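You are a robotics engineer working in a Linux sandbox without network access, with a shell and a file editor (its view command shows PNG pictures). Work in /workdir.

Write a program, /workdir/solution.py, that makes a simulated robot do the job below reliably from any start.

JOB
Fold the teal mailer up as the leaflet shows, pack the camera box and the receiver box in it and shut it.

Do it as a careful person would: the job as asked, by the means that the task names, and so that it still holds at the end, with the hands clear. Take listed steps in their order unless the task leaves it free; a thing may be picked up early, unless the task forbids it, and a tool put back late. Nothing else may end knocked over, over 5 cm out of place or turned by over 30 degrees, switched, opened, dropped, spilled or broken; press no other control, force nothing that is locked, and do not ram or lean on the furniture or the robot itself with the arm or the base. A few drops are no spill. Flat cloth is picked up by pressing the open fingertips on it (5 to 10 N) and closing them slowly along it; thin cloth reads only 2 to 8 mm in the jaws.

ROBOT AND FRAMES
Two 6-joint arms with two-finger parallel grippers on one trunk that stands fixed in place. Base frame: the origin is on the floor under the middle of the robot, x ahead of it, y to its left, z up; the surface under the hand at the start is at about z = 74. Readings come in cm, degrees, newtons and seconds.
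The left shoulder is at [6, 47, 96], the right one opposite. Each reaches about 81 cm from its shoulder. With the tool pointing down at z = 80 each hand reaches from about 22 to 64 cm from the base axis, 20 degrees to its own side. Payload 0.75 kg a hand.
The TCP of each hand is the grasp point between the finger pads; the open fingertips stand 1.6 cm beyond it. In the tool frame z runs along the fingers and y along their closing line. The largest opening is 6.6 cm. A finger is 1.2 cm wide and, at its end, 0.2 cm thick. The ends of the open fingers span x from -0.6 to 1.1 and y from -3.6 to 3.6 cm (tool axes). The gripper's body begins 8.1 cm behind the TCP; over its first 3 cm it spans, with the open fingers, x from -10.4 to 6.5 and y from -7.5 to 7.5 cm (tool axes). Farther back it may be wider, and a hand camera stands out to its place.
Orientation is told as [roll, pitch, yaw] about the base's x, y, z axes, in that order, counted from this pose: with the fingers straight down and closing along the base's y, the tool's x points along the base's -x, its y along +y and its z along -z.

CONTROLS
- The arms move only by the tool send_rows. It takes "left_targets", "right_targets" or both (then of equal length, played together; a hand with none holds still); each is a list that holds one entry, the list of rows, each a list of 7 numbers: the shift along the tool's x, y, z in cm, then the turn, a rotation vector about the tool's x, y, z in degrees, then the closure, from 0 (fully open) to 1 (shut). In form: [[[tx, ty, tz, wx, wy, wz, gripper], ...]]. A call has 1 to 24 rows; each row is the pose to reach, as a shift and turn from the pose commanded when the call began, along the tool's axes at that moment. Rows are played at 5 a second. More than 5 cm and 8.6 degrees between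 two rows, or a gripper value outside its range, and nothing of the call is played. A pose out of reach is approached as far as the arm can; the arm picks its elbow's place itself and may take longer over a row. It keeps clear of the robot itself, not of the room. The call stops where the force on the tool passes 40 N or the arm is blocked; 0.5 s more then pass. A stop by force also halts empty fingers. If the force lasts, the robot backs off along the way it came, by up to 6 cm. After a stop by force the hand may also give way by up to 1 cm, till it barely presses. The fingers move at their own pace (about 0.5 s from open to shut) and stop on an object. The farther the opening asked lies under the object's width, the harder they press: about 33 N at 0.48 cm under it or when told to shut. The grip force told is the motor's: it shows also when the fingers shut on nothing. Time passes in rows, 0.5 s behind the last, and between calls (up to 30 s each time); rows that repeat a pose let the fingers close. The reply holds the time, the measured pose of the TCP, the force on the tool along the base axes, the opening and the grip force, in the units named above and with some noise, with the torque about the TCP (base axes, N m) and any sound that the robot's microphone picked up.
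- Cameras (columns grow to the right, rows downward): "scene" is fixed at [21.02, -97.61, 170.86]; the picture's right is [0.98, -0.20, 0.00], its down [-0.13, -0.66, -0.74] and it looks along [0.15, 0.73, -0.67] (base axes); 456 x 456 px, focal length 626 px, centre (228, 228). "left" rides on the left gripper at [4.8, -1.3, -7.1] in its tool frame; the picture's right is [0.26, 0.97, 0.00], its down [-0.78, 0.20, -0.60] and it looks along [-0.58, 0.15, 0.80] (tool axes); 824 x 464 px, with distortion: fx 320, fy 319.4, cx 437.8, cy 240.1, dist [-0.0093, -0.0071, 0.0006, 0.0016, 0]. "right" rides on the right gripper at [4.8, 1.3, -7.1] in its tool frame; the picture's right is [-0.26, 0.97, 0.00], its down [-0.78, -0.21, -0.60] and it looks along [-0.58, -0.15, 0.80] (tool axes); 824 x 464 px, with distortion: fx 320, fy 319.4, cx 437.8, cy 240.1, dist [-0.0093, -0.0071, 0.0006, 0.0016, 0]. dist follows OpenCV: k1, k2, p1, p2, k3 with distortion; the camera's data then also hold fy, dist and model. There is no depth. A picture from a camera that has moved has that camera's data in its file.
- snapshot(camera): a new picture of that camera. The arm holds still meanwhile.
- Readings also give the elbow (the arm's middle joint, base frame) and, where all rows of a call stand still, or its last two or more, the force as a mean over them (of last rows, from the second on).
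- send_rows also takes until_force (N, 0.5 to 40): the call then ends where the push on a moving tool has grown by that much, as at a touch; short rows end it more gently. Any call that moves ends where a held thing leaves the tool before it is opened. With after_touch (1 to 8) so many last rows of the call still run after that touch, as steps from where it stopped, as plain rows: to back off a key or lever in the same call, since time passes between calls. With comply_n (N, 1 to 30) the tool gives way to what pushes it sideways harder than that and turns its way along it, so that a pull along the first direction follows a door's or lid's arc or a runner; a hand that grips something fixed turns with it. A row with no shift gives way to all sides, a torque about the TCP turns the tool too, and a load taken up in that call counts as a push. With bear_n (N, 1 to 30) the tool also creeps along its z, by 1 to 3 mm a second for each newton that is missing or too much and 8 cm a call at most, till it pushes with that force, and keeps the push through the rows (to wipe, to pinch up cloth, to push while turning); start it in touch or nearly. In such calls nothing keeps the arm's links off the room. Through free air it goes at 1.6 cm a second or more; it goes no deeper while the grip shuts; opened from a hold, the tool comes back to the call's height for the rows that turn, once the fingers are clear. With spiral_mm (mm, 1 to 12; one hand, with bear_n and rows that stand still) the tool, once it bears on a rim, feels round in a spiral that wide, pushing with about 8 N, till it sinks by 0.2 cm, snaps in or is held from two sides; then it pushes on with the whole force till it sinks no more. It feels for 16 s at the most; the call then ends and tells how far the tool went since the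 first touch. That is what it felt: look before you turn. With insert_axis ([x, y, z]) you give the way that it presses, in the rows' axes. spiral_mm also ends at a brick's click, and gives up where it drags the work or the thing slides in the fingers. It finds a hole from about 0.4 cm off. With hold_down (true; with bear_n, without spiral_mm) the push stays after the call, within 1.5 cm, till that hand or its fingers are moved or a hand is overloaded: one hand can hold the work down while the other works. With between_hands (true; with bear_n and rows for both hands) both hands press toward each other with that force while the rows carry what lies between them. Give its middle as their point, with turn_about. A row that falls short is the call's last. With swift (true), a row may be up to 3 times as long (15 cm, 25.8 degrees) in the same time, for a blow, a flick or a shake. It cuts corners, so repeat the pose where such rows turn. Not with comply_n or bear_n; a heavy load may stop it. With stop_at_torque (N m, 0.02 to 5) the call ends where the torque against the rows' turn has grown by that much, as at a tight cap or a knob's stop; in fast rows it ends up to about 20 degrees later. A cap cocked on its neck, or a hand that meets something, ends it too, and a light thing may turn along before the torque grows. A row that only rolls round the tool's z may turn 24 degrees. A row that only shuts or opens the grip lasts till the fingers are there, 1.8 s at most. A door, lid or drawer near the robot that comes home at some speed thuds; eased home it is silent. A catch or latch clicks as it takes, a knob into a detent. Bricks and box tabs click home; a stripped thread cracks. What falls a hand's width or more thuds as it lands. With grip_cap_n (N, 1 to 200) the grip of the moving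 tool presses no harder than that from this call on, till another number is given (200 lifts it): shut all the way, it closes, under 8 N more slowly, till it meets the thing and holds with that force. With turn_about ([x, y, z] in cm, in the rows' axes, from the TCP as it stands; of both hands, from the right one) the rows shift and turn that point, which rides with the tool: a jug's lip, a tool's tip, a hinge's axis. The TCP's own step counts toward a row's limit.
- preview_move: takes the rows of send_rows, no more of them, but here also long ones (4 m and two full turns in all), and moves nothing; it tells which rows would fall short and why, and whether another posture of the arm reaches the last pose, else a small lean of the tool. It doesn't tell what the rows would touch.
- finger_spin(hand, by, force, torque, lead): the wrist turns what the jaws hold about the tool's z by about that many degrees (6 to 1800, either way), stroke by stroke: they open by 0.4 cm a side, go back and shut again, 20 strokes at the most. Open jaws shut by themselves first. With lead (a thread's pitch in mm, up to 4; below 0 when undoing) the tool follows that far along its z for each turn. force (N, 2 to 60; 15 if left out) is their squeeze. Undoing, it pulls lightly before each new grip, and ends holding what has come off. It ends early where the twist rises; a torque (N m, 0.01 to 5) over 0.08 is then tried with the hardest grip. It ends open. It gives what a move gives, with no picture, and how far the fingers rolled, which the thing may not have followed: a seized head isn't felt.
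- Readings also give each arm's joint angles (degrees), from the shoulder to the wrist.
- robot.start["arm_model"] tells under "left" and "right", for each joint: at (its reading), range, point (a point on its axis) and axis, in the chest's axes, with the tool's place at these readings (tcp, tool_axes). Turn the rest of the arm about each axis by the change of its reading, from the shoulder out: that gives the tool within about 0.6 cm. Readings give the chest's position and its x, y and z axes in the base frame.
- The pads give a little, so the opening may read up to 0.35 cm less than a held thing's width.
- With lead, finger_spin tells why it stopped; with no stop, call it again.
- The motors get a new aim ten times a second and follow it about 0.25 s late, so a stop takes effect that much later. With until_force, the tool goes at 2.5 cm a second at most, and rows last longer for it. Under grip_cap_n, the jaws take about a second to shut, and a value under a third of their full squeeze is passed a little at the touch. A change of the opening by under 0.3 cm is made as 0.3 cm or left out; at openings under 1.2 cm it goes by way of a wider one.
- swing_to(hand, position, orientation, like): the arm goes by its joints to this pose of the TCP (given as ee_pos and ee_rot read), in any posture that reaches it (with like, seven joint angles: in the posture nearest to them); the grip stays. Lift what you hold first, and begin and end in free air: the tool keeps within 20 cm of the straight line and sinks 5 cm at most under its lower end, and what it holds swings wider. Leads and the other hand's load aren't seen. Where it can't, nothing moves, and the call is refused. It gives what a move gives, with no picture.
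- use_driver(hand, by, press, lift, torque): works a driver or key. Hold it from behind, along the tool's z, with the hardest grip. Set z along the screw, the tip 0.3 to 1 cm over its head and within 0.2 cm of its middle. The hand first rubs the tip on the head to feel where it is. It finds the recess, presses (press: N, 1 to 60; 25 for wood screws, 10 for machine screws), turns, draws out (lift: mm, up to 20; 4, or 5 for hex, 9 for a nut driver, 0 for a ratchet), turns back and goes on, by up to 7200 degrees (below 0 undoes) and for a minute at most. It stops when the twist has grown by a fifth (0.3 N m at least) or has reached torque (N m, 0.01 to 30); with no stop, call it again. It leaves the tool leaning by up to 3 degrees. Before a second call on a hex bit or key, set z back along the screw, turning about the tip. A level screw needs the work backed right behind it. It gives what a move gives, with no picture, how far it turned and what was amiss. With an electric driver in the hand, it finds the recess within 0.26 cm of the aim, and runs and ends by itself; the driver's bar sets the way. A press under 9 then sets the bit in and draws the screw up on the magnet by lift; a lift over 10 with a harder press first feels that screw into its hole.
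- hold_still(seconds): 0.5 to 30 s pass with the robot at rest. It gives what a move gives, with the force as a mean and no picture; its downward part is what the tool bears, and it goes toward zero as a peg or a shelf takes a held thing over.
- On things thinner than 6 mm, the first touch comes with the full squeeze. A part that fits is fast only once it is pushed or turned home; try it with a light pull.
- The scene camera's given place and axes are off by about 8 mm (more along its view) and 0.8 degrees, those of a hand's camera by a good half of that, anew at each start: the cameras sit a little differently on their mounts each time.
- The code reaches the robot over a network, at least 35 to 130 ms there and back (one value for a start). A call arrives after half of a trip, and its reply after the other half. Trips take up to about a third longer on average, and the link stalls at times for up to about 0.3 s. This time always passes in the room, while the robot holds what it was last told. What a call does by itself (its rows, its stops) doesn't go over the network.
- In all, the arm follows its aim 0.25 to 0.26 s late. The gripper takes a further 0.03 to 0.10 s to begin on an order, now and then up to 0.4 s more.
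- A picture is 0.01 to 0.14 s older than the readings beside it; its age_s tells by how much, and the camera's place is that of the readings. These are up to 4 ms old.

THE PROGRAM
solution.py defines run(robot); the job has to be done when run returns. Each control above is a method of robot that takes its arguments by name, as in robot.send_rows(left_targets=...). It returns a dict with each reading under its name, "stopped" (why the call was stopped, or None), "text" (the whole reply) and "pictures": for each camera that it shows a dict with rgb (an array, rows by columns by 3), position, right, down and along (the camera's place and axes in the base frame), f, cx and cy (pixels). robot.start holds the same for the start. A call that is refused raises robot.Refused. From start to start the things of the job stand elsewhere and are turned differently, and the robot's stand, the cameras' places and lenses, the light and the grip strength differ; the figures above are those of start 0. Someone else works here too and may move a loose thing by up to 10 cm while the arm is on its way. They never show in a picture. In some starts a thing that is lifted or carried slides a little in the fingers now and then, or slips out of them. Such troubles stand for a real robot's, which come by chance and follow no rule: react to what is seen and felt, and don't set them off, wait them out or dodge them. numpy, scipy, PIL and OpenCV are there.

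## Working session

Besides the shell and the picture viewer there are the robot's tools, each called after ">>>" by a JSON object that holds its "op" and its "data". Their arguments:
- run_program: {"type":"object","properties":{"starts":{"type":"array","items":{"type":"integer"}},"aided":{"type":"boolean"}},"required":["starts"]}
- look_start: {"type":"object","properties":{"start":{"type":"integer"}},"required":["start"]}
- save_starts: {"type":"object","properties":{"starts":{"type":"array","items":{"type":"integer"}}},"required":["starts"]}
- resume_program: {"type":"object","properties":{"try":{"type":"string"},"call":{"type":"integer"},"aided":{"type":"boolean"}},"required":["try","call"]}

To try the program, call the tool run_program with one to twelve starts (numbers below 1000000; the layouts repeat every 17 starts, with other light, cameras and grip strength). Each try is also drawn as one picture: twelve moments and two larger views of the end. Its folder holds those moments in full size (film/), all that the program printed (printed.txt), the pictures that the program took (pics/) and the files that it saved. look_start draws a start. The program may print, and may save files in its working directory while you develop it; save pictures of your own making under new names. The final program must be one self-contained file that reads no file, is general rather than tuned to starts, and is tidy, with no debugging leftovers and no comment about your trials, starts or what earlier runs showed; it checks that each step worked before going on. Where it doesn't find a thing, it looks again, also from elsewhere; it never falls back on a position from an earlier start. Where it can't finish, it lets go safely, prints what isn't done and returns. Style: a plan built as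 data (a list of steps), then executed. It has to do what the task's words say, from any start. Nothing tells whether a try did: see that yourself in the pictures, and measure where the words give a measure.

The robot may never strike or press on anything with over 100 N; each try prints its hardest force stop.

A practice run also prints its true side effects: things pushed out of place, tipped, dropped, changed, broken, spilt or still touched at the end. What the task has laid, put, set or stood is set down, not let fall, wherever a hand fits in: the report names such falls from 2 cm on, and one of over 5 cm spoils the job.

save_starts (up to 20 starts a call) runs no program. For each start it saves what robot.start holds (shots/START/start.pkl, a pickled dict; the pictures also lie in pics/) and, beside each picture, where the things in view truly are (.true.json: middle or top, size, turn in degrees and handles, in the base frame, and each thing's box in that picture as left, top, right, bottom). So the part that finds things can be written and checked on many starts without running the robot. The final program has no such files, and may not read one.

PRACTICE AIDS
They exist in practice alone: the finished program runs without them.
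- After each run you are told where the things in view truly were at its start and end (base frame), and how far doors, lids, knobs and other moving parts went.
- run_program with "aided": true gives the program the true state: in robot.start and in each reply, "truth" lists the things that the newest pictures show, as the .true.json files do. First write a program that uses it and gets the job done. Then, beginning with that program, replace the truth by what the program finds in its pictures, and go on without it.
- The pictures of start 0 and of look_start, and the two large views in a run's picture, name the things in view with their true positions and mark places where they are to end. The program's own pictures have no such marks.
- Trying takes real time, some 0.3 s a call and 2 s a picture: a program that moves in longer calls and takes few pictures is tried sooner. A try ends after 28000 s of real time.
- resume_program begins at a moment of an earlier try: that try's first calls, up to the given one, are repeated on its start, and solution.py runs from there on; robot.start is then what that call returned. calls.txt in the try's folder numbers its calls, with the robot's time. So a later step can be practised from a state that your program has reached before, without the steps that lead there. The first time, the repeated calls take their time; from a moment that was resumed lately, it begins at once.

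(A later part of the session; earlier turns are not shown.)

```bash
cd /workdir && ls && wc -l src/*.py && cat src/a_base.py
```

```text
__pycache__
build.py
cl.py
dev.py
fake.py
harness.py
lg.py
lib.py
mont.py
o.sh
old
opt.py
pic.py
pics
runs
shots
sim.py
solution.py
src
st3.py
start0
t1.py
t10.py
t11.py
t12.py
t13.py
t14.py
t15.py
t16.py
t17.py
t18.py
t19.py
t2.py
t20.py
t3.py
t4.py
t5.py
t6.py
t7.py
t8.py
t9.py
vis.py
work.py
  294 src/a_base.py
  106 src/b_model.py
  229 src/c_vision.py
  103 src/d_job.py
  233 src/e_fold.py
   82 src/f_pack.py
  123 src/g_shut.py
 1170 total
"""Fold the teal mailer, pack the camera box and the receiver box in it and shut it.

Lengths are in cm, angles in degrees, forces in newtons.  The mailer frame has its origin on the
table under the middle of the mailer's floor, X toward the lid, Y to the left and Z up.
"""
from collections import namedtuple

import cv2
import numpy as np
from scipy import ndimage
from scipy.spatial.transform import Rotation

TABLE = 74.0
LEFT, RIGHT = 1, -1
EX, EY, EZ = np.eye(3)


class Trouble(Exception):
    """A move or a look did not go as planned."""


# ---------------------------------------------------------------------------------- geometry

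def turn(vector):
    return Rotation.from_rotvec(vector, degrees=True).as_matrix()


def turn_vector(matrix):
    return Rotation.from_matrix(matrix).as_rotvec(degrees=True)


def axis_turn(axis, angle):
    c, s = np.cos(np.radians(angle)), np.sin(np.radians(angle))
    i, j = (axis + 1) % 3, (axis + 2) % 3
    matrix = np.eye(3)
    matrix[i, i], matrix[i, j], matrix[j, i], matrix[j, j] = c, -s, s, c
    return matrix


def rx(angle):
    return axis_turn(0, angle)


def ry(angle):
    return axis_turn(1, angle)


def rz(angle):
    return axis_turn(2, angle)


def cos(angle):
    return np.cos(np.radians(angle))


def sin(angle):
    return np.sin(np.radians(angle))


def bearing(vector):
    return np.degrees(np.arctan2(vector[1], vector[0]))


def wrap(angle, period=360):
    return (angle + period / 2) % period - period / 2


def vec(*values):
    return np.array(values, float)


def between(table, key):
    """The values of a table of {key: values}, interpolated at this key."""
    return np.array([np.interp(key, list(table), column) for column in zip(*table.values())])


def robust_fit(residuals, x, mean, spread, scale, rounds=4):
    """Gauss-Newton with Cauchy weights and a Gaussian prior; returns the fit and its spread."""
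    x, prior = np.array(x, float), np.diag(1 / np.asarray(spread, float) ** 2)
    for _ in range(rounds):
        r = residuals(x)
        jacobian = np.array([(residuals(x + d) - r) / 0.01 for d in 0.01 * np.eye(len(x))]).T
        weighted = jacobian / (scale ** 2 + r ** 2)[:, None]
        normal = weighted.T @ jacobian + prior
        x -= np.linalg.solve(normal, weighted.T @ r + prior @ (x - mean))
    return x, np.sqrt(np.diag(np.linalg.inv(normal)))


# -------------------------------------------------------------------------------------- arms

FINGERS_DOWN = np.diag([-1.0, 1.0, -1.0])
FLANGE = np.array([[0.0, 0.0, 1.0], [0.0, 1.0, 0.0], [-1.0, 0.0, 0.0]])
UPPER_ARM, ELBOW_OFFSET, FOREARM, HAND = 30.594, 11.31, 30.0, 20.0
JOINT_RANGE = np.array([[-175, 175], [-104, 70], [2, 178], [-175, 175], [-105, 126], [-175, 175]])
JOINT_STIFFNESS = vec(66, 210, 210, 40, 150, 10)      # N m per radian
OPEN = 6.6
TIP = vec(0.22, 0, 1.57)                              # between the fingertips, in the tool frame

# A goal for a hand: the tool's point `tip` goes to `point`, with these axes and this opening,
# while the hand pushes with the force `push`.
Goal = namedtuple("Goal", "point axes opening tip push", defaults=(None, TIP, np.zeros(3)))


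def tool(heading, lean=0, spin=0):
    """Tool axes with the fingers pointing `lean` off straight down, toward `heading`."""
    return rz(heading) @ ry(-lean) @ FINGERS_DOWN @ rz(spin)


class Arm:
    """Kinematics of one arm, with its calibration and a model of its soft, sticky joints."""

    def __init__(self, side, start):
        self.side, self.name = side, "left" if side == LEFT else "right"
        self.shoulder = np.array(start["chest position"], float) + vec(6, 47 * side, 0)
        axes = Rotation.from_euler("xyz", start[self.name + "_ee_rot"], degrees=True).as_matrix() @ FINGERS_DOWN
        camera = start["pictures"][self.name]
        self.mount = (axes.T @ np.subtract(camera["position"], start[self.name + "_ee_pos"]),
                      axes.T @ np.array([camera["right"], camera["down"], camera["along"]], float).T)
        self.offsets, self.shift, self.tool_shift = np.zeros(6), np.zeros(3), np.zeros(3)
        self.camera_error = np.zeros(6)
        self.trim, self.slack = np.zeros(6), np.zeros(6)
        self.opening, self.push = OPEN, np.zeros(3)
        self.joints = self.rounding = self.width = self.grip = self.aim = self.command = None

    def chain(self, q):
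        """Points on the six joint axes, their directions, and the pose of the tool."""
        waist = rz(-self.side * q[0])
        elbow = self.shoulder + waist @ ry(q[1] + ELBOW_OFFSET) @ EZ * UPPER_ARM
        forearm = waist @ ry(q[1] + q[2] - 90)
        wrist = elbow + forearm[:, 0] * FOREARM
        rolled = forearm @ rx(-self.side * q[3])
        axes = rolled @ ry(q[4]) @ rx(-self.side * q[5]) @ FLANGE
        points = np.array([self.shoulder, self.shoulder, elbow, wrist, wrist, wrist])
        directions = np.array([-self.side * EZ, waist[:, 1], waist[:, 1], -self.side * forearm[:, 0],
                               rolled[:, 1], -self.side * axes[:, 2]])
        return points, directions, (wrist + HAND * axes[:, 2], axes)

    def read_pose(self, q):
        """The tool's pose as the robot reckons it from its joints."""
        return self.chain(q)[2]

    def true_pose(self, q):
        point, axes = self.read_pose(q + self.offsets)
        return point + self.shift + axes @ self.tool_shift, axes

    def true_mount(self):
        return self.mount[0] + self.camera_error[:3], turn(self.camera_error[3:]) @ self.mount[1]

    def camera_pose(self, q):
        (point, axes), (offset, facing) = self.true_pose(q), self.true_mount()
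        return point + axes @ offset, axes @ facing

    def solve(self, point, axes):
        """The joint readings that truly put the tool at this pose."""
        return self.invert(point - self.shift - axes @ self.tool_shift, axes) - self.offsets

    def invert(self, point, axes):
        """The inverse of read_pose, for the posture with the elbow up and the wrist bent down."""
        reach = point - HAND * axes[:, 2] - self.shoulder
        length = np.linalg.norm(reach)
        if length > UPPER_ARM + FOREARM - 0.6:
            raise Trouble("a pose is out of the %s arm's reach" % self.name)
        lift = np.arccos((UPPER_ARM ** 2 + length ** 2 - FOREARM ** 2) / (2 * UPPER_ARM * length))
        bend = np.arccos((UPPER_ARM ** 2 + FOREARM ** 2 - length ** 2) / (2 * UPPER_ARM * FOREARM))
        q1 = np.degrees(np.arccos(reach[2] / length) - lift) - ELBOW_OFFSET
        q2 = 180 - np.degrees(bend) + ELBOW_OFFSET
        wrist = (rz(bearing(reach)) @ ry(q1 + q2 - 90)).T @ axes @ FLANGE.T
        u, v, w = Rotation.from_matrix(wrist).as_euler("XYX", degrees=True)
        return vec(-self.side * bearing(reach), q1, q2, -self.side * u, v, -self.side * w)

    def command_for(self, q, push):
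        """The pose to command so that the joints come to q against sag, friction and the push."""
        points, directions, (point, axes) = self.chain(q)
        lever = np.cross(point - 10 * axes[:, 2] - points, -EZ)
        weight = (lever * directions).sum(1)
        sag = vec(0, 0.025, 0.004, 0, 0, 0) * weight
        friction = vec(0.13, 0.08, 0.33, 0.17, 0.18, 0.05) + vec(0, 0.014, 0, 0, 0, 0) * abs(weight)
        torque = (np.cross(point + TIP[2] * axes[:, 2] - points, push) * directions).sum(1) / 100
        self.slack = np.clip(self.slack + (q - self.aim) / 0.15, -1, 1)
        self.aim, self.push = q, push
        lead = np.degrees(torque / JOINT_STIFFNESS) + friction * self.slack - sag + self.trim
        return self.read_pose(q + lead)

    def at(self, tip=TIP):
        """Where a point of the tool truly is."""
        point, axes = self.true_pose(self.joints)
        return point + self.rounding + axes @ tip

    def aimed(self, tip=TIP):
        """The goal that the hand was last sent to."""
        point, axes = self.true_pose(self.aim)
        return Goal(point + axes @ tip, axes, self.opening, tip, self.push)


class Body:
    """Both arms: turns goals in the base frame into rows and plays them."""
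    clicks = 0

    def __init__(self, robot):
        self.robot = robot
        self.arms = {side: Arm(side, robot.start) for side in (LEFT, RIGHT)}
        self.take(robot.start)
        self.restart()

    def take(self, reply):
        self.reply = reply
        self.clicks += str(reply.get("heard")).count("click")
        for arm in self.arms.values():
            arm.joints = np.delete(np.array(reply[arm.name + "_joint angles"], float), 2)
            arm.rounding = reply[arm.name + "_ee_pos"] - arm.read_pose(arm.joints)[0]
            arm.width, arm.grip = reply[arm.name + "_gripper_width"], reply[arm.name + "_finger_force"]

    def restart(self):
        """Go on from where the arms are, as the robot does after a stop."""
        for arm in self.arms.values():
            arm.aim, arm.push, arm.trim = arm.joints, np.zeros(3), np.zeros(6)
            arm.command = arm.read_pose(arm.joints)

    def anchor(self, arm):
        """Give the hand an absolute command, so that the commanded pose is known exactly."""
        arm.command = point, axes = arm.command_for(arm.aim, np.zeros(3))
        angles = Rotation.from_matrix(axes @ FINGERS_DOWN).as_euler("xyz", degrees=True)
        self.take(self.robot.swing_to(hand=arm.name, position=point.tolist(), orientation=angles.tolist(),
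                                      like=np.insert(arm.aim, 2, 0).tolist()))

    def play(self, paths, **options):
        """Play equally long lists of (joints, opening, push), one for each moving arm."""
        for first in range(0, len(next(iter(paths.values()))), 24):
            targets = {}
            for arm, path in paths.items():
                origin, axes = arm.command
                rows = []
                for q, arm.opening, push in path[first:first + 24]:
                    arm.command = arm.command_for(q, push)
                    rows.append([*(axes.T @ (arm.command[0] - origin)).tolist(),
                                 *turn_vector(axes.T @ arm.command[1]).tolist(),
                                 float(np.clip(1 - arm.opening / OPEN, 0, 1))])
                targets[arm.name + "_targets"] = [rows]
            self.take(self.robot.send_rows(**targets, **options))
            short = [key for key, value in self.reply.items() if "out of reach" in key and value]
            if self.reply["stopped"] or short:
                self.restart()
                raise Trouble("a move was cut short: %s" % (self.reply["stopped"] or short[0]))

    @staticmethod
    def trace(arm, goals, step, swing):
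        """Rows that lead the tool through the goals in straight lines."""
        q, opening, push, path = arm.aim, arm.opening, arm.push, []
        for goal in goals:
            point, axes = arm.true_pose(q)
            point = point + axes @ goal.tip
            twist = turn_vector(axes.T @ goal.axes)
            width = opening if goal.opening is None else goal.opening
            count = 1 + int(max(np.linalg.norm(goal.point - point) / step, np.linalg.norm(twist) / swing,
                                np.linalg.norm(goal.push - push) / 4) - 1e-3)
            for k in np.arange(1, count + 1) / count:
                turned = axes @ turn(k * twist)
                q = arm.solve(point + k * (goal.point - point) - turned @ goal.tip, turned)
                path.append((q, opening + k * (width - opening), push + k * (goal.push - push)))
            opening, push = width, goal.push
        return path

    def move(self, plans, step=2.0, swing=5.0, dwell=0, **options):
        """Lead each arm in `plans` through its list of goals."""
        paths = {arm: self.trace(arm, goals, step, swing) for arm, goals in plans.items()}
        count = max(map(len, paths.values())) + dwell
        self.play({arm: path + path[-1:] * (count - len(path)) for arm, path in paths.items()}, **options)

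    def sweep(self, targets, opening=None):
        """Take each arm to its target joints along a straight line in joint space."""
        def rows_needed(arm, q):
            poses = [arm.read_pose(arm.aim + k * (q - arm.aim)) for k in np.linspace(0, 1, 9)]
            return max(max(np.linalg.norm(b[0] - a[0]) / 3.2, np.linalg.norm(turn_vector(a[1].T @ b[1])) / 6.5)
                       for a, b in zip(poses, poses[1:])) * 8

        for arm in targets:
            arm.trim = np.zeros(6)
        count = 1 + int(max(rows_needed(arm, q) for arm, q in targets.items()))
        self.play({arm: [(arm.aim + k / count * (q - arm.aim), arm.opening if opening is None else opening,
                          np.zeros(3)) for k in range(1, count + 1)] for arm, q in targets.items()})

    def settle(self, *arms, within=0.12):
        """Trim away what is left between aim and reading; for hands in free air only."""
        for _ in range(3):
            off = [arm for arm in arms if np.linalg.norm(arm.at() - arm.aimed().point) > within]
            if not off:
                break
            for arm in off:
                lack = arm.aim - arm.joints
                way = np.where(np.abs(lack) > 0.08, np.sign(lack), arm.slack)
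                arm.trim, arm.slack = np.clip(arm.trim + 0.9 * lack * (way == arm.slack), -1, 1), way
            self.play({arm: [(arm.aim, arm.opening, arm.push)] for arm in off})
        for arm in arms:
            arm.trim = np.zeros(6)
```

```bash
cd /workdir && cat src/b_model.py src/c_vision.py
```

```text
# ------------------------------------------------------------------------------ the mailer

CARD = 0.3


def arc(x, y, radius, start, end, count):
    return [(x + radius * cos(a), y + radius * sin(a)) for a in np.linspace(start, end, count)]


def mirrored(half):
    return half + [(x, -y) for x, y in reversed(half)]


# A panel of the flat blank: its parent, a point on its crease, the crease's axis, its outline.
Panel = namedtuple("Panel", "parent pivot axis outline")


def blank_panels():
    panels = {
        "floor": Panel(None, (0, 0), EZ, mirrored([(-5.65, 9.33), (5.65, 9.33)])),
        "front": Panel("floor", (-5.65, 0), EY,
                       mirrored(arc(-11.9, 0, 1, 15, 90, 4) + [(-11.9, 8.97), (-5.65, 8.97)])),
        "back": Panel("floor", (5.65, 0), -EY, mirrored([(5.65, 8.97), (11.95, 8.97)])),
        "lid": Panel("back", (11.95, 0), -EY, mirrored([(11.95, 8.2), (23.0, 8.2)])),
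        "tuck": Panel("lid", (23.0, 0), -EY, mirrored([(23.0, 7.7)] + arc(26.55, 5.7, 2, 90, 0, 4))),
    }
    ear = [(5.97, 8.97), (6.03, 13.6), (6.3, 14.15), (10.25, 14.15), (11.55, 11.7), (11.7, 8.97)]
    wing = [(12.1, 8.2), (12.6, 9.75), (13.55, 11.15), (15.05, 12.5), (16.8, 13.55), (20.4, 13.55), (22.15, 8.2)]
    for side in (LEFT, RIGHT):
        for name, parent, crease, outline in (
                ("front ear", "front", 9.0, [(-x, y) for x, y in ear]),
                ("back ear", "back", 9.0, ear),
                ("wing", "lid", 8.17, wing),
                ("outer", "floor", 9.33, [(-5.8, 9.33), (-5.8, 15.63), (5.8, 15.63), (5.8, 9.33)]),
                ("top", ("outer", side), 15.63, [(-5.33, 15.63), (-5.33, 16.3), (5.33, 16.3), (5.33, 15.63)]),
                ("inner", ("top", side), 16.3, [(-5.33, 16.3), (-5.13, 22.43), (5.13, 22.43), (5.33, 16.3)])):
            panels[name, side] = Panel(parent, (0, side * crease), side * EX, [(x, side * y) for x, y in outline])
    return panels


PANELS = blank_panels()


class Mailer:
    """Where the mailer lies (x, y, yaw) and how far each panel is folded."""

    def __init__(self, place, folds=None):
        self.place = np.array(place, float)
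        self.folds = {name: 0.0 for name in PANELS} if folds is None else dict(folds)

    @property
    def axes(self):
        return rz(self.place[2])

    def to_base(self, points):
        return np.asarray(points, float) @ self.axes.T + vec(*self.place[:2], TABLE)

    def from_base(self, points):
        return (np.asarray(points, float) - vec(*self.place[:2], TABLE)) @ self.axes

    def frames(self):
        """For each panel, the turn and shift that take the flat blank's points to the base frame."""
        frames = {None: (self.axes, vec(*self.place[:2], TABLE))}
        for name, panel in PANELS.items():
            axes, origin = frames[panel.parent]
            pivot, index = vec(*panel.pivot, CARD / 2), int(np.abs(panel.axis).argmax())
            folded = axes @ axis_turn(index, panel.axis[index] * self.folds[name])
            frames[name] = folded, origin + (axes - folded) @ pivot
        return frames


def edge_samples(outline, step=0.6, margin=0.3):
    """Points along an outline, and the outward normal at each."""
    corners = np.array(outline, float)
    following = np.roll(corners, -1, 0)
    sense = np.sign((corners[:, 0] * following[:, 1] - corners[:, 1] * following[:, 0]).sum())
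    points, normals = [], []
    for a, b in zip(corners, following):
        length = np.linalg.norm(b - a)
        count = int((length - 2 * margin) / step + 1) if length > 2 * margin else 0
        along = (b - a) / length
        for k in range(count):
            points.append((a + b) / 2 + along * step * (k - (count - 1) / 2))
            normals.append(sense * vec(along[1], -along[0]))
    return np.array(points), np.array(normals)


def all_edges():
    """Samples of all panels' outlines: the panel of each, its point and its normal in the flat blank."""
    samples = [edge_samples(panel.outline) for panel in PANELS.values()]
    owners = np.concatenate([[index] * len(points) for index, (points, _) in enumerate(samples)])
    return (owners, *(np.pad(np.concatenate(part), ((0, 0), (0, 1))) for part in zip(*samples)))


def panel_map():
    """The flat blank as a raster of millimetres that holds each panel's number, from 1 on."""
    raster = np.zeros((601, 601), np.uint8)
    for index, panel in enumerate(PANELS.values()):
        cv2.fillPoly(raster, [np.round(10 * np.array(panel.outline)[:, ::-1] + 300).astype(np.int32)], index + 1)
    return raster


EDGE_OWNER, EDGE_POINT, EDGE_NORMAL = all_edges()
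PANEL_MAP = panel_map()


# ------------------------------------------------------------------------------------ vision

class View:
    """A picture, what its colours say, and where its camera is."""

    def __init__(self, picture, arm=None):
        self.lens = (picture["f"], picture.get("fy", picture["f"]), picture["cx"] - 0.5, picture["cy"] - 0.5)
        self.distortion = picture.get("dist", np.zeros(5))
        self.origin = np.array(picture["position"], float)
        self.axes = np.array([picture["right"], picture["down"], picture["along"]], float).T
        if arm:
            axes = self.axes @ arm.mount[1].T
            self.joints = arm.invert(self.origin - axes @ arm.mount[0], axes)
            self.origin, self.axes = arm.camera_pose(self.joints)
        self.rgb = cv2.GaussianBlur(np.asarray(picture["rgb"], np.float32), (0, 0), 0.7)
        red, green, blue = cv2.split(self.rgb)
        self.light = self.rgb.mean(2)
        self.tint = green - red
        teal = (self.tint > 0.3 * self.light) & (self.tint > 14) & (blue - red > 0.5 * self.tint) & (blue < 1.35 * green)
        plain = (self.tint < 0.15 * self.light) & (self.light > 85)
        self.evidence = teal.astype(np.float32) - plain

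    def project(self, points, pose=None):
        origin, axes = pose or (self.origin, self.axes)
        local = (np.asarray(points, float) - origin) @ axes
        depth = np.maximum(local[..., 2], 1e-3)
        x, y = local[..., 0] / depth, local[..., 1] / depth
        k1, k2, p1, p2, k3 = self.distortion
        r = np.minimum(x * x + y * y, 4)
        gain = 1 + k1 * r + k2 * r ** 2 + k3 * r ** 3
        x, y = (x * gain + 2 * p1 * x * y + p2 * (r + 2 * x * x), y * gain + p1 * (r + 2 * y * y) + 2 * p2 * x * y)
        fx, fy, cx, cy = self.lens
        return np.stack([fx * x + cx, fy * y + cy], -1)

    def rays(self, pixels, pose=None):
        fx, fy, cx, cy = self.lens
        flat = cv2.undistortPoints(np.array(pixels, float).reshape(-1, 1, 2), np.array([[fx, 0, cx], [0, fy, cy], [0, 0, 1]]),
                                   np.array(self.distortion, float))[:, 0]
        return np.c_[flat, np.ones(len(flat))] @ (pose[1] if pose else self.axes).T

    def moved(self, error):
        """The camera's pose after a shift and a turn in its own axes."""
        return self.origin + self.axes @ error[:3], self.axes @ turn(error[3:])


def sample(image, pixels):
    pixels = np.clip(pixels, -9999, 9999).astype(np.float32)
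    return cv2.remap(image, pixels[..., 0], pixels[..., 1], cv2.INTER_LINEAR)


def stack_frames(mailer):
    frames = mailer.frames()
    return np.array([frames[name][0] for name in PANELS]), np.array([frames[name][1] for name in PANELS])


def place_points(mailer, owners, points):
    axes, origins = stack_frames(mailer)
    return np.einsum("nij,nj->ni", axes[owners], points) + origins[owners]


def covered(mailer, origin, rays):
    """Which rays from `origin` meet the mailer."""
    turns, origins = stack_frames(mailer)
    starts = np.einsum("pi,pij->pj", origin - origins, turns) - CARD / 2 * EZ
    ways = rays @ turns
    depth = -starts[:, None, 2] / (ways[..., 2] + 1e-9)
    cells = np.clip(10 * (starts[:, None, :2] + depth[..., None] * ways[..., :2]) + 300.5, 0, 600).astype(int)
    return ((PANEL_MAP[cells[..., 0], cells[..., 1]] == np.arange(1, len(turns) + 1)[:, None]) & (depth > 0)).any(0)


# Edge samples of the mailer matched in a picture: their panels, their points in the flat blank,
# the pixels where they were found and the edges' normals there.
Matches = namedtuple("Matches", "owners points pixels normals")


def match_outline(view, mailer, reach, pose=None):
    """Look for the step from teal to table within `reach` pixels of each edge of the silhouette."""
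    origin, axes = pose or (view.origin, view.axes)
    turns, origins = stack_frames(mailer)
    inside_seen = ((origin - origins) * turns[:, :, 2]).sum(1) > CARD / 2
    flat = EDGE_POINT + np.outer(inside_seen[EDGE_OWNER] * CARD, EZ)
    points, outward, along = (place_points(mailer, EDGE_OWNER, flat + 0.05 * step)
                              for step in (0, EDGE_NORMAL, np.cross(EDGE_NORMAL, EZ)))
    pixels = view.project(points, pose)
    normals = (view.project(along, pose) - pixels)[:, ::-1] * vec(-1, 1)
    normals /= np.linalg.norm(normals, axis=1)[:, None] + 1e-9
    normals *= np.sign(((view.project(outward, pose) - pixels) * normals).sum(1))[:, None]
    steps = np.arange(-reach - 5, reach + 5.1, 0.5)
    lines = pixels[:, None] + normals[:, None] * steps[None, :, None]
    tint, evidence = sample(view.tint, lines), sample(view.evidence, lines)
    drop = tint[:, 8:-12] - tint[:, 12:-8]
    score = np.where((evidence[:, 4:-16] > 0.5) & (evidence[:, 20:] < -0.5), drop, 0)
    rows = np.arange(len(points))
    best = np.argmax(score * np.exp(-0.5 * (steps[10:-10] / reach) ** 2), 1).clip(1, drop.shape[1] - 2)
    a, b, c = drop[rows, best - 1], drop[rows, best], drop[rows, best + 1]
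    found = steps[10:-10][best] + 0.5 * np.clip(0.5 * (a - c) / np.minimum(a - 2 * b + c, -1e-3), -1, 1)
    depth = (points - origin) @ axes[:, 2]
    good = (score[rows, best] > 6) & (depth > 2)
    for gap in (0.3, 0.6):
        probes = pixels + normals * (gap * view.lens[0] / np.maximum(depth, 2))[:, None]
        good &= ~covered(mailer, origin, view.rays(np.clip(probes, -200, 1200), pose))
    return Matches(EDGE_OWNER[good], flat[good], (pixels + normals * found[:, None])[good], normals[good])


def misfit(view, matches, points, pose=None):
    """How many pixels each matched edge lies from where `points` would show."""
    return ((view.project(points, pose) - matches.pixels) * matches.normals).sum(1)


def find_blank(view, centre=(36, 0, 0), shift=24, yaw=90, cell=0.5):
    """The best place of the flat blank near `centre`, and the share of its area that confirms it."""
    half = 32
    span = np.arange(-shift - half, shift + half + cell / 2, cell)
    x, y = np.meshgrid(centre[0] + span, centre[1] + span, indexing="ij")
    grid = np.stack([x, y, np.full_like(x, TABLE + CARD)], -1)
    ground = sample(view.evidence, view.project(grid)) * ((grid - view.origin) @ view.axes[:, 2] > 2)
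    size, best = int(2 * half / cell) + 1, (-np.inf, None)
    for angle in centre[2] + np.arange(-yaw, yaw + 1, 2):
        shape = np.zeros((size, size), np.uint8)
        for panel in PANELS.values():
            corners = (np.array(panel.outline) @ rz(angle)[:2, :2].T + half)[:, ::-1] / cell
            cv2.fillPoly(shape, [np.round(corners * 16).astype(np.int32)], 1, shift=4)
        rim = cv2.dilate(shape, np.ones((9, 9), np.uint8)) - shape
        scores = cv2.matchTemplate(ground.astype(np.float32), shape.astype(np.float32) - rim, cv2.TM_CCORR)
        i, j = np.unravel_index(scores.argmax(), scores.shape)
        if scores[i, j] / (shape.sum() + rim.sum()) > best[0]:
            best = (scores[i, j] / (shape.sum() + rim.sum()),
                    vec(centre[0] - shift + i * cell, centre[1] - shift + j * cell, angle))
    return best[1], best[0]


def locate_camera(view, mailer, start=np.zeros(6), reaches=(24, 12, 6, 3, 3)):
    """The correction of the camera's pose that fits the mailer's outline, and the matches."""
    error = start
    for reach in reaches:
        matches = match_outline(view, mailer, reach, view.moved(error))
        points = place_points(mailer, matches.owners, matches.points)
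        if len(points) < 25:
            return None, None
        error, _ = robust_fit(lambda e: misfit(view, matches, points, view.moved(e)),
                              error, start, [2] * 3 + [3] * 3, reach / 3)
    if np.median(np.abs(misfit(view, matches, points, view.moved(error)))) > 0.8:
        return None, None
    return error, matches


def track(views, mailer, unsure=(), steps=(2, 1, 0.5)):
    """Fit the mailer's place and folds to the views.  `unsure` maps panels to the angles worth trying.

    Returns the fitted mailer and the number of edge samples that confirm it."""
    grids = []
    for view in views:
        pixels = np.stack(np.meshgrid(*(np.arange(4, size, 8) for size in view.tint.shape[::-1])), -1).reshape(-1, 2)
        weights = view.evidence[pixels[:, 1], pixels[:, 0]]
        grids.append((view.origin, view.rays(pixels[weights != 0]), weights[weights != 0]))

    def state(x):
        return Mailer(x[:3], zip(PANELS, x[3:]))

    def overlap(x):
        return sum(weights @ covered(state(x), origin, rays) for origin, rays, weights in grids)

    x, units = np.r_[mailer.place, list(mailer.folds.values())], np.eye(3 + len(PANELS))
    slots = {name: 3 + index for index, name in enumerate(PANELS)}
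    for step in steps:
        for name in unsure:
            tries = unsure[name] if step == steps[0] else x[slots[name]] + step * np.arange(-6, 7, 3)
            x = max((x + (angle - x[slots[name]]) * units[slots[name]] for angle in tries), key=overlap)
        best, moves = overlap(x), np.r_[units[:3], -units[:3]] * step * np.r_[1, 1, 3, np.zeros(len(PANELS))]
        for _ in range(12):
            gain, move = max(((overlap(x + move) - best, move) for move in moves), key=lambda pair: pair[0])
            if gain <= 2:
                break
            x, best = x + move, best + gain
    mean = x
    spread = [1, 1, 3] + [5 if name in unsure or mailer.folds[name] else 0.1 for name in PANELS]
    for reach in (10, 5, 3):
        found = [(view, match_outline(view, state(x), reach)) for view in views]

        def residuals(x):
            return np.concatenate([misfit(view, matches, place_points(state(x), matches.owners, matches.points))
                                   for view, matches in found])

        x, _ = robust_fit(residuals, x, mean, spread, reach / 3, rounds=2)
    x[3:] *= np.array(spread[3:]) > 1
    return state(x), int((np.abs(residuals(x)) < 2).sum())


def fingertip_pixels(views, mount):
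    """The two fingertips' corners in pictures of one open hand, whose camera is at `mount`."""
    light = np.percentile([view.rgb.max(2) for view in views], 80, axis=0)
    middle, far = views[0].project([TIP, 100 * EZ], mount)
    dark = ndimage.binary_opening(light < 0.35 * np.median(light[:100]) + 30)
    labels, _ = ndimage.label(dark)
    fingers = np.argwhere(np.isin(labels, labels[-2:][dark[-2:]]))[:, ::-1].astype(float)
    across = (fingers - middle) @ vec(far[1] - middle[1], middle[0] - far[0])
    tips = []
    for half in (fingers[across > 0], fingers[across < 0]):
        distance = np.linalg.norm(half - far, axis=1)
        tips.append(half[distance < distance.min() + 1].mean(0))
    return np.array(tips)


FINGER_CORNERS = np.array([[0.68, -3.33, 1.55], [0.68, 3.33, 1.55]])


def calibrate(shots, mailer):
    """Fit the arms' joint offsets, their cameras' mounts and the blank's place to pictures of it.

    `shots` lists (view, matches) for each arm.  Returns the typical misfit in pixels."""
    tips = {arm: fingertip_pixels([view for view, _ in own], arm.mount) for arm, own in shots.items()}

    def residuals(x):
        mailer.place, result = x[:3], []
        for (arm, own), values in zip(shots.items(), x[3:].reshape(2, 18)):
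            arm.offsets, arm.shift, arm.tool_shift, arm.camera_error = np.split(values, [6, 9, 12])
            result.append((own[0][0].project(FINGER_CORNERS, arm.true_mount()) - tips[arm]).ravel())
            result += [misfit(view, matches, mailer.to_base(matches.points), arm.camera_pose(view.joints)) / 3
                       for view, matches in own if matches is not None]
        return np.concatenate(result)

    mean = np.r_[mailer.place, np.zeros(36)]
    spread = [3, 3, 5] + 2 * ([1, 1, 1, 2.5, 2.5, 2.5] + [0.3] * 3 + [0.1] * 3 + [0.7] * 3 + [0.5] * 3)
    x = mean
    for scale in (20, 5, 1.5, 0.7):
        x, _ = robust_fit(residuals, x, mean, spread, scale, rounds=2)
    return 3 * np.median(np.abs(residuals(x)))
```

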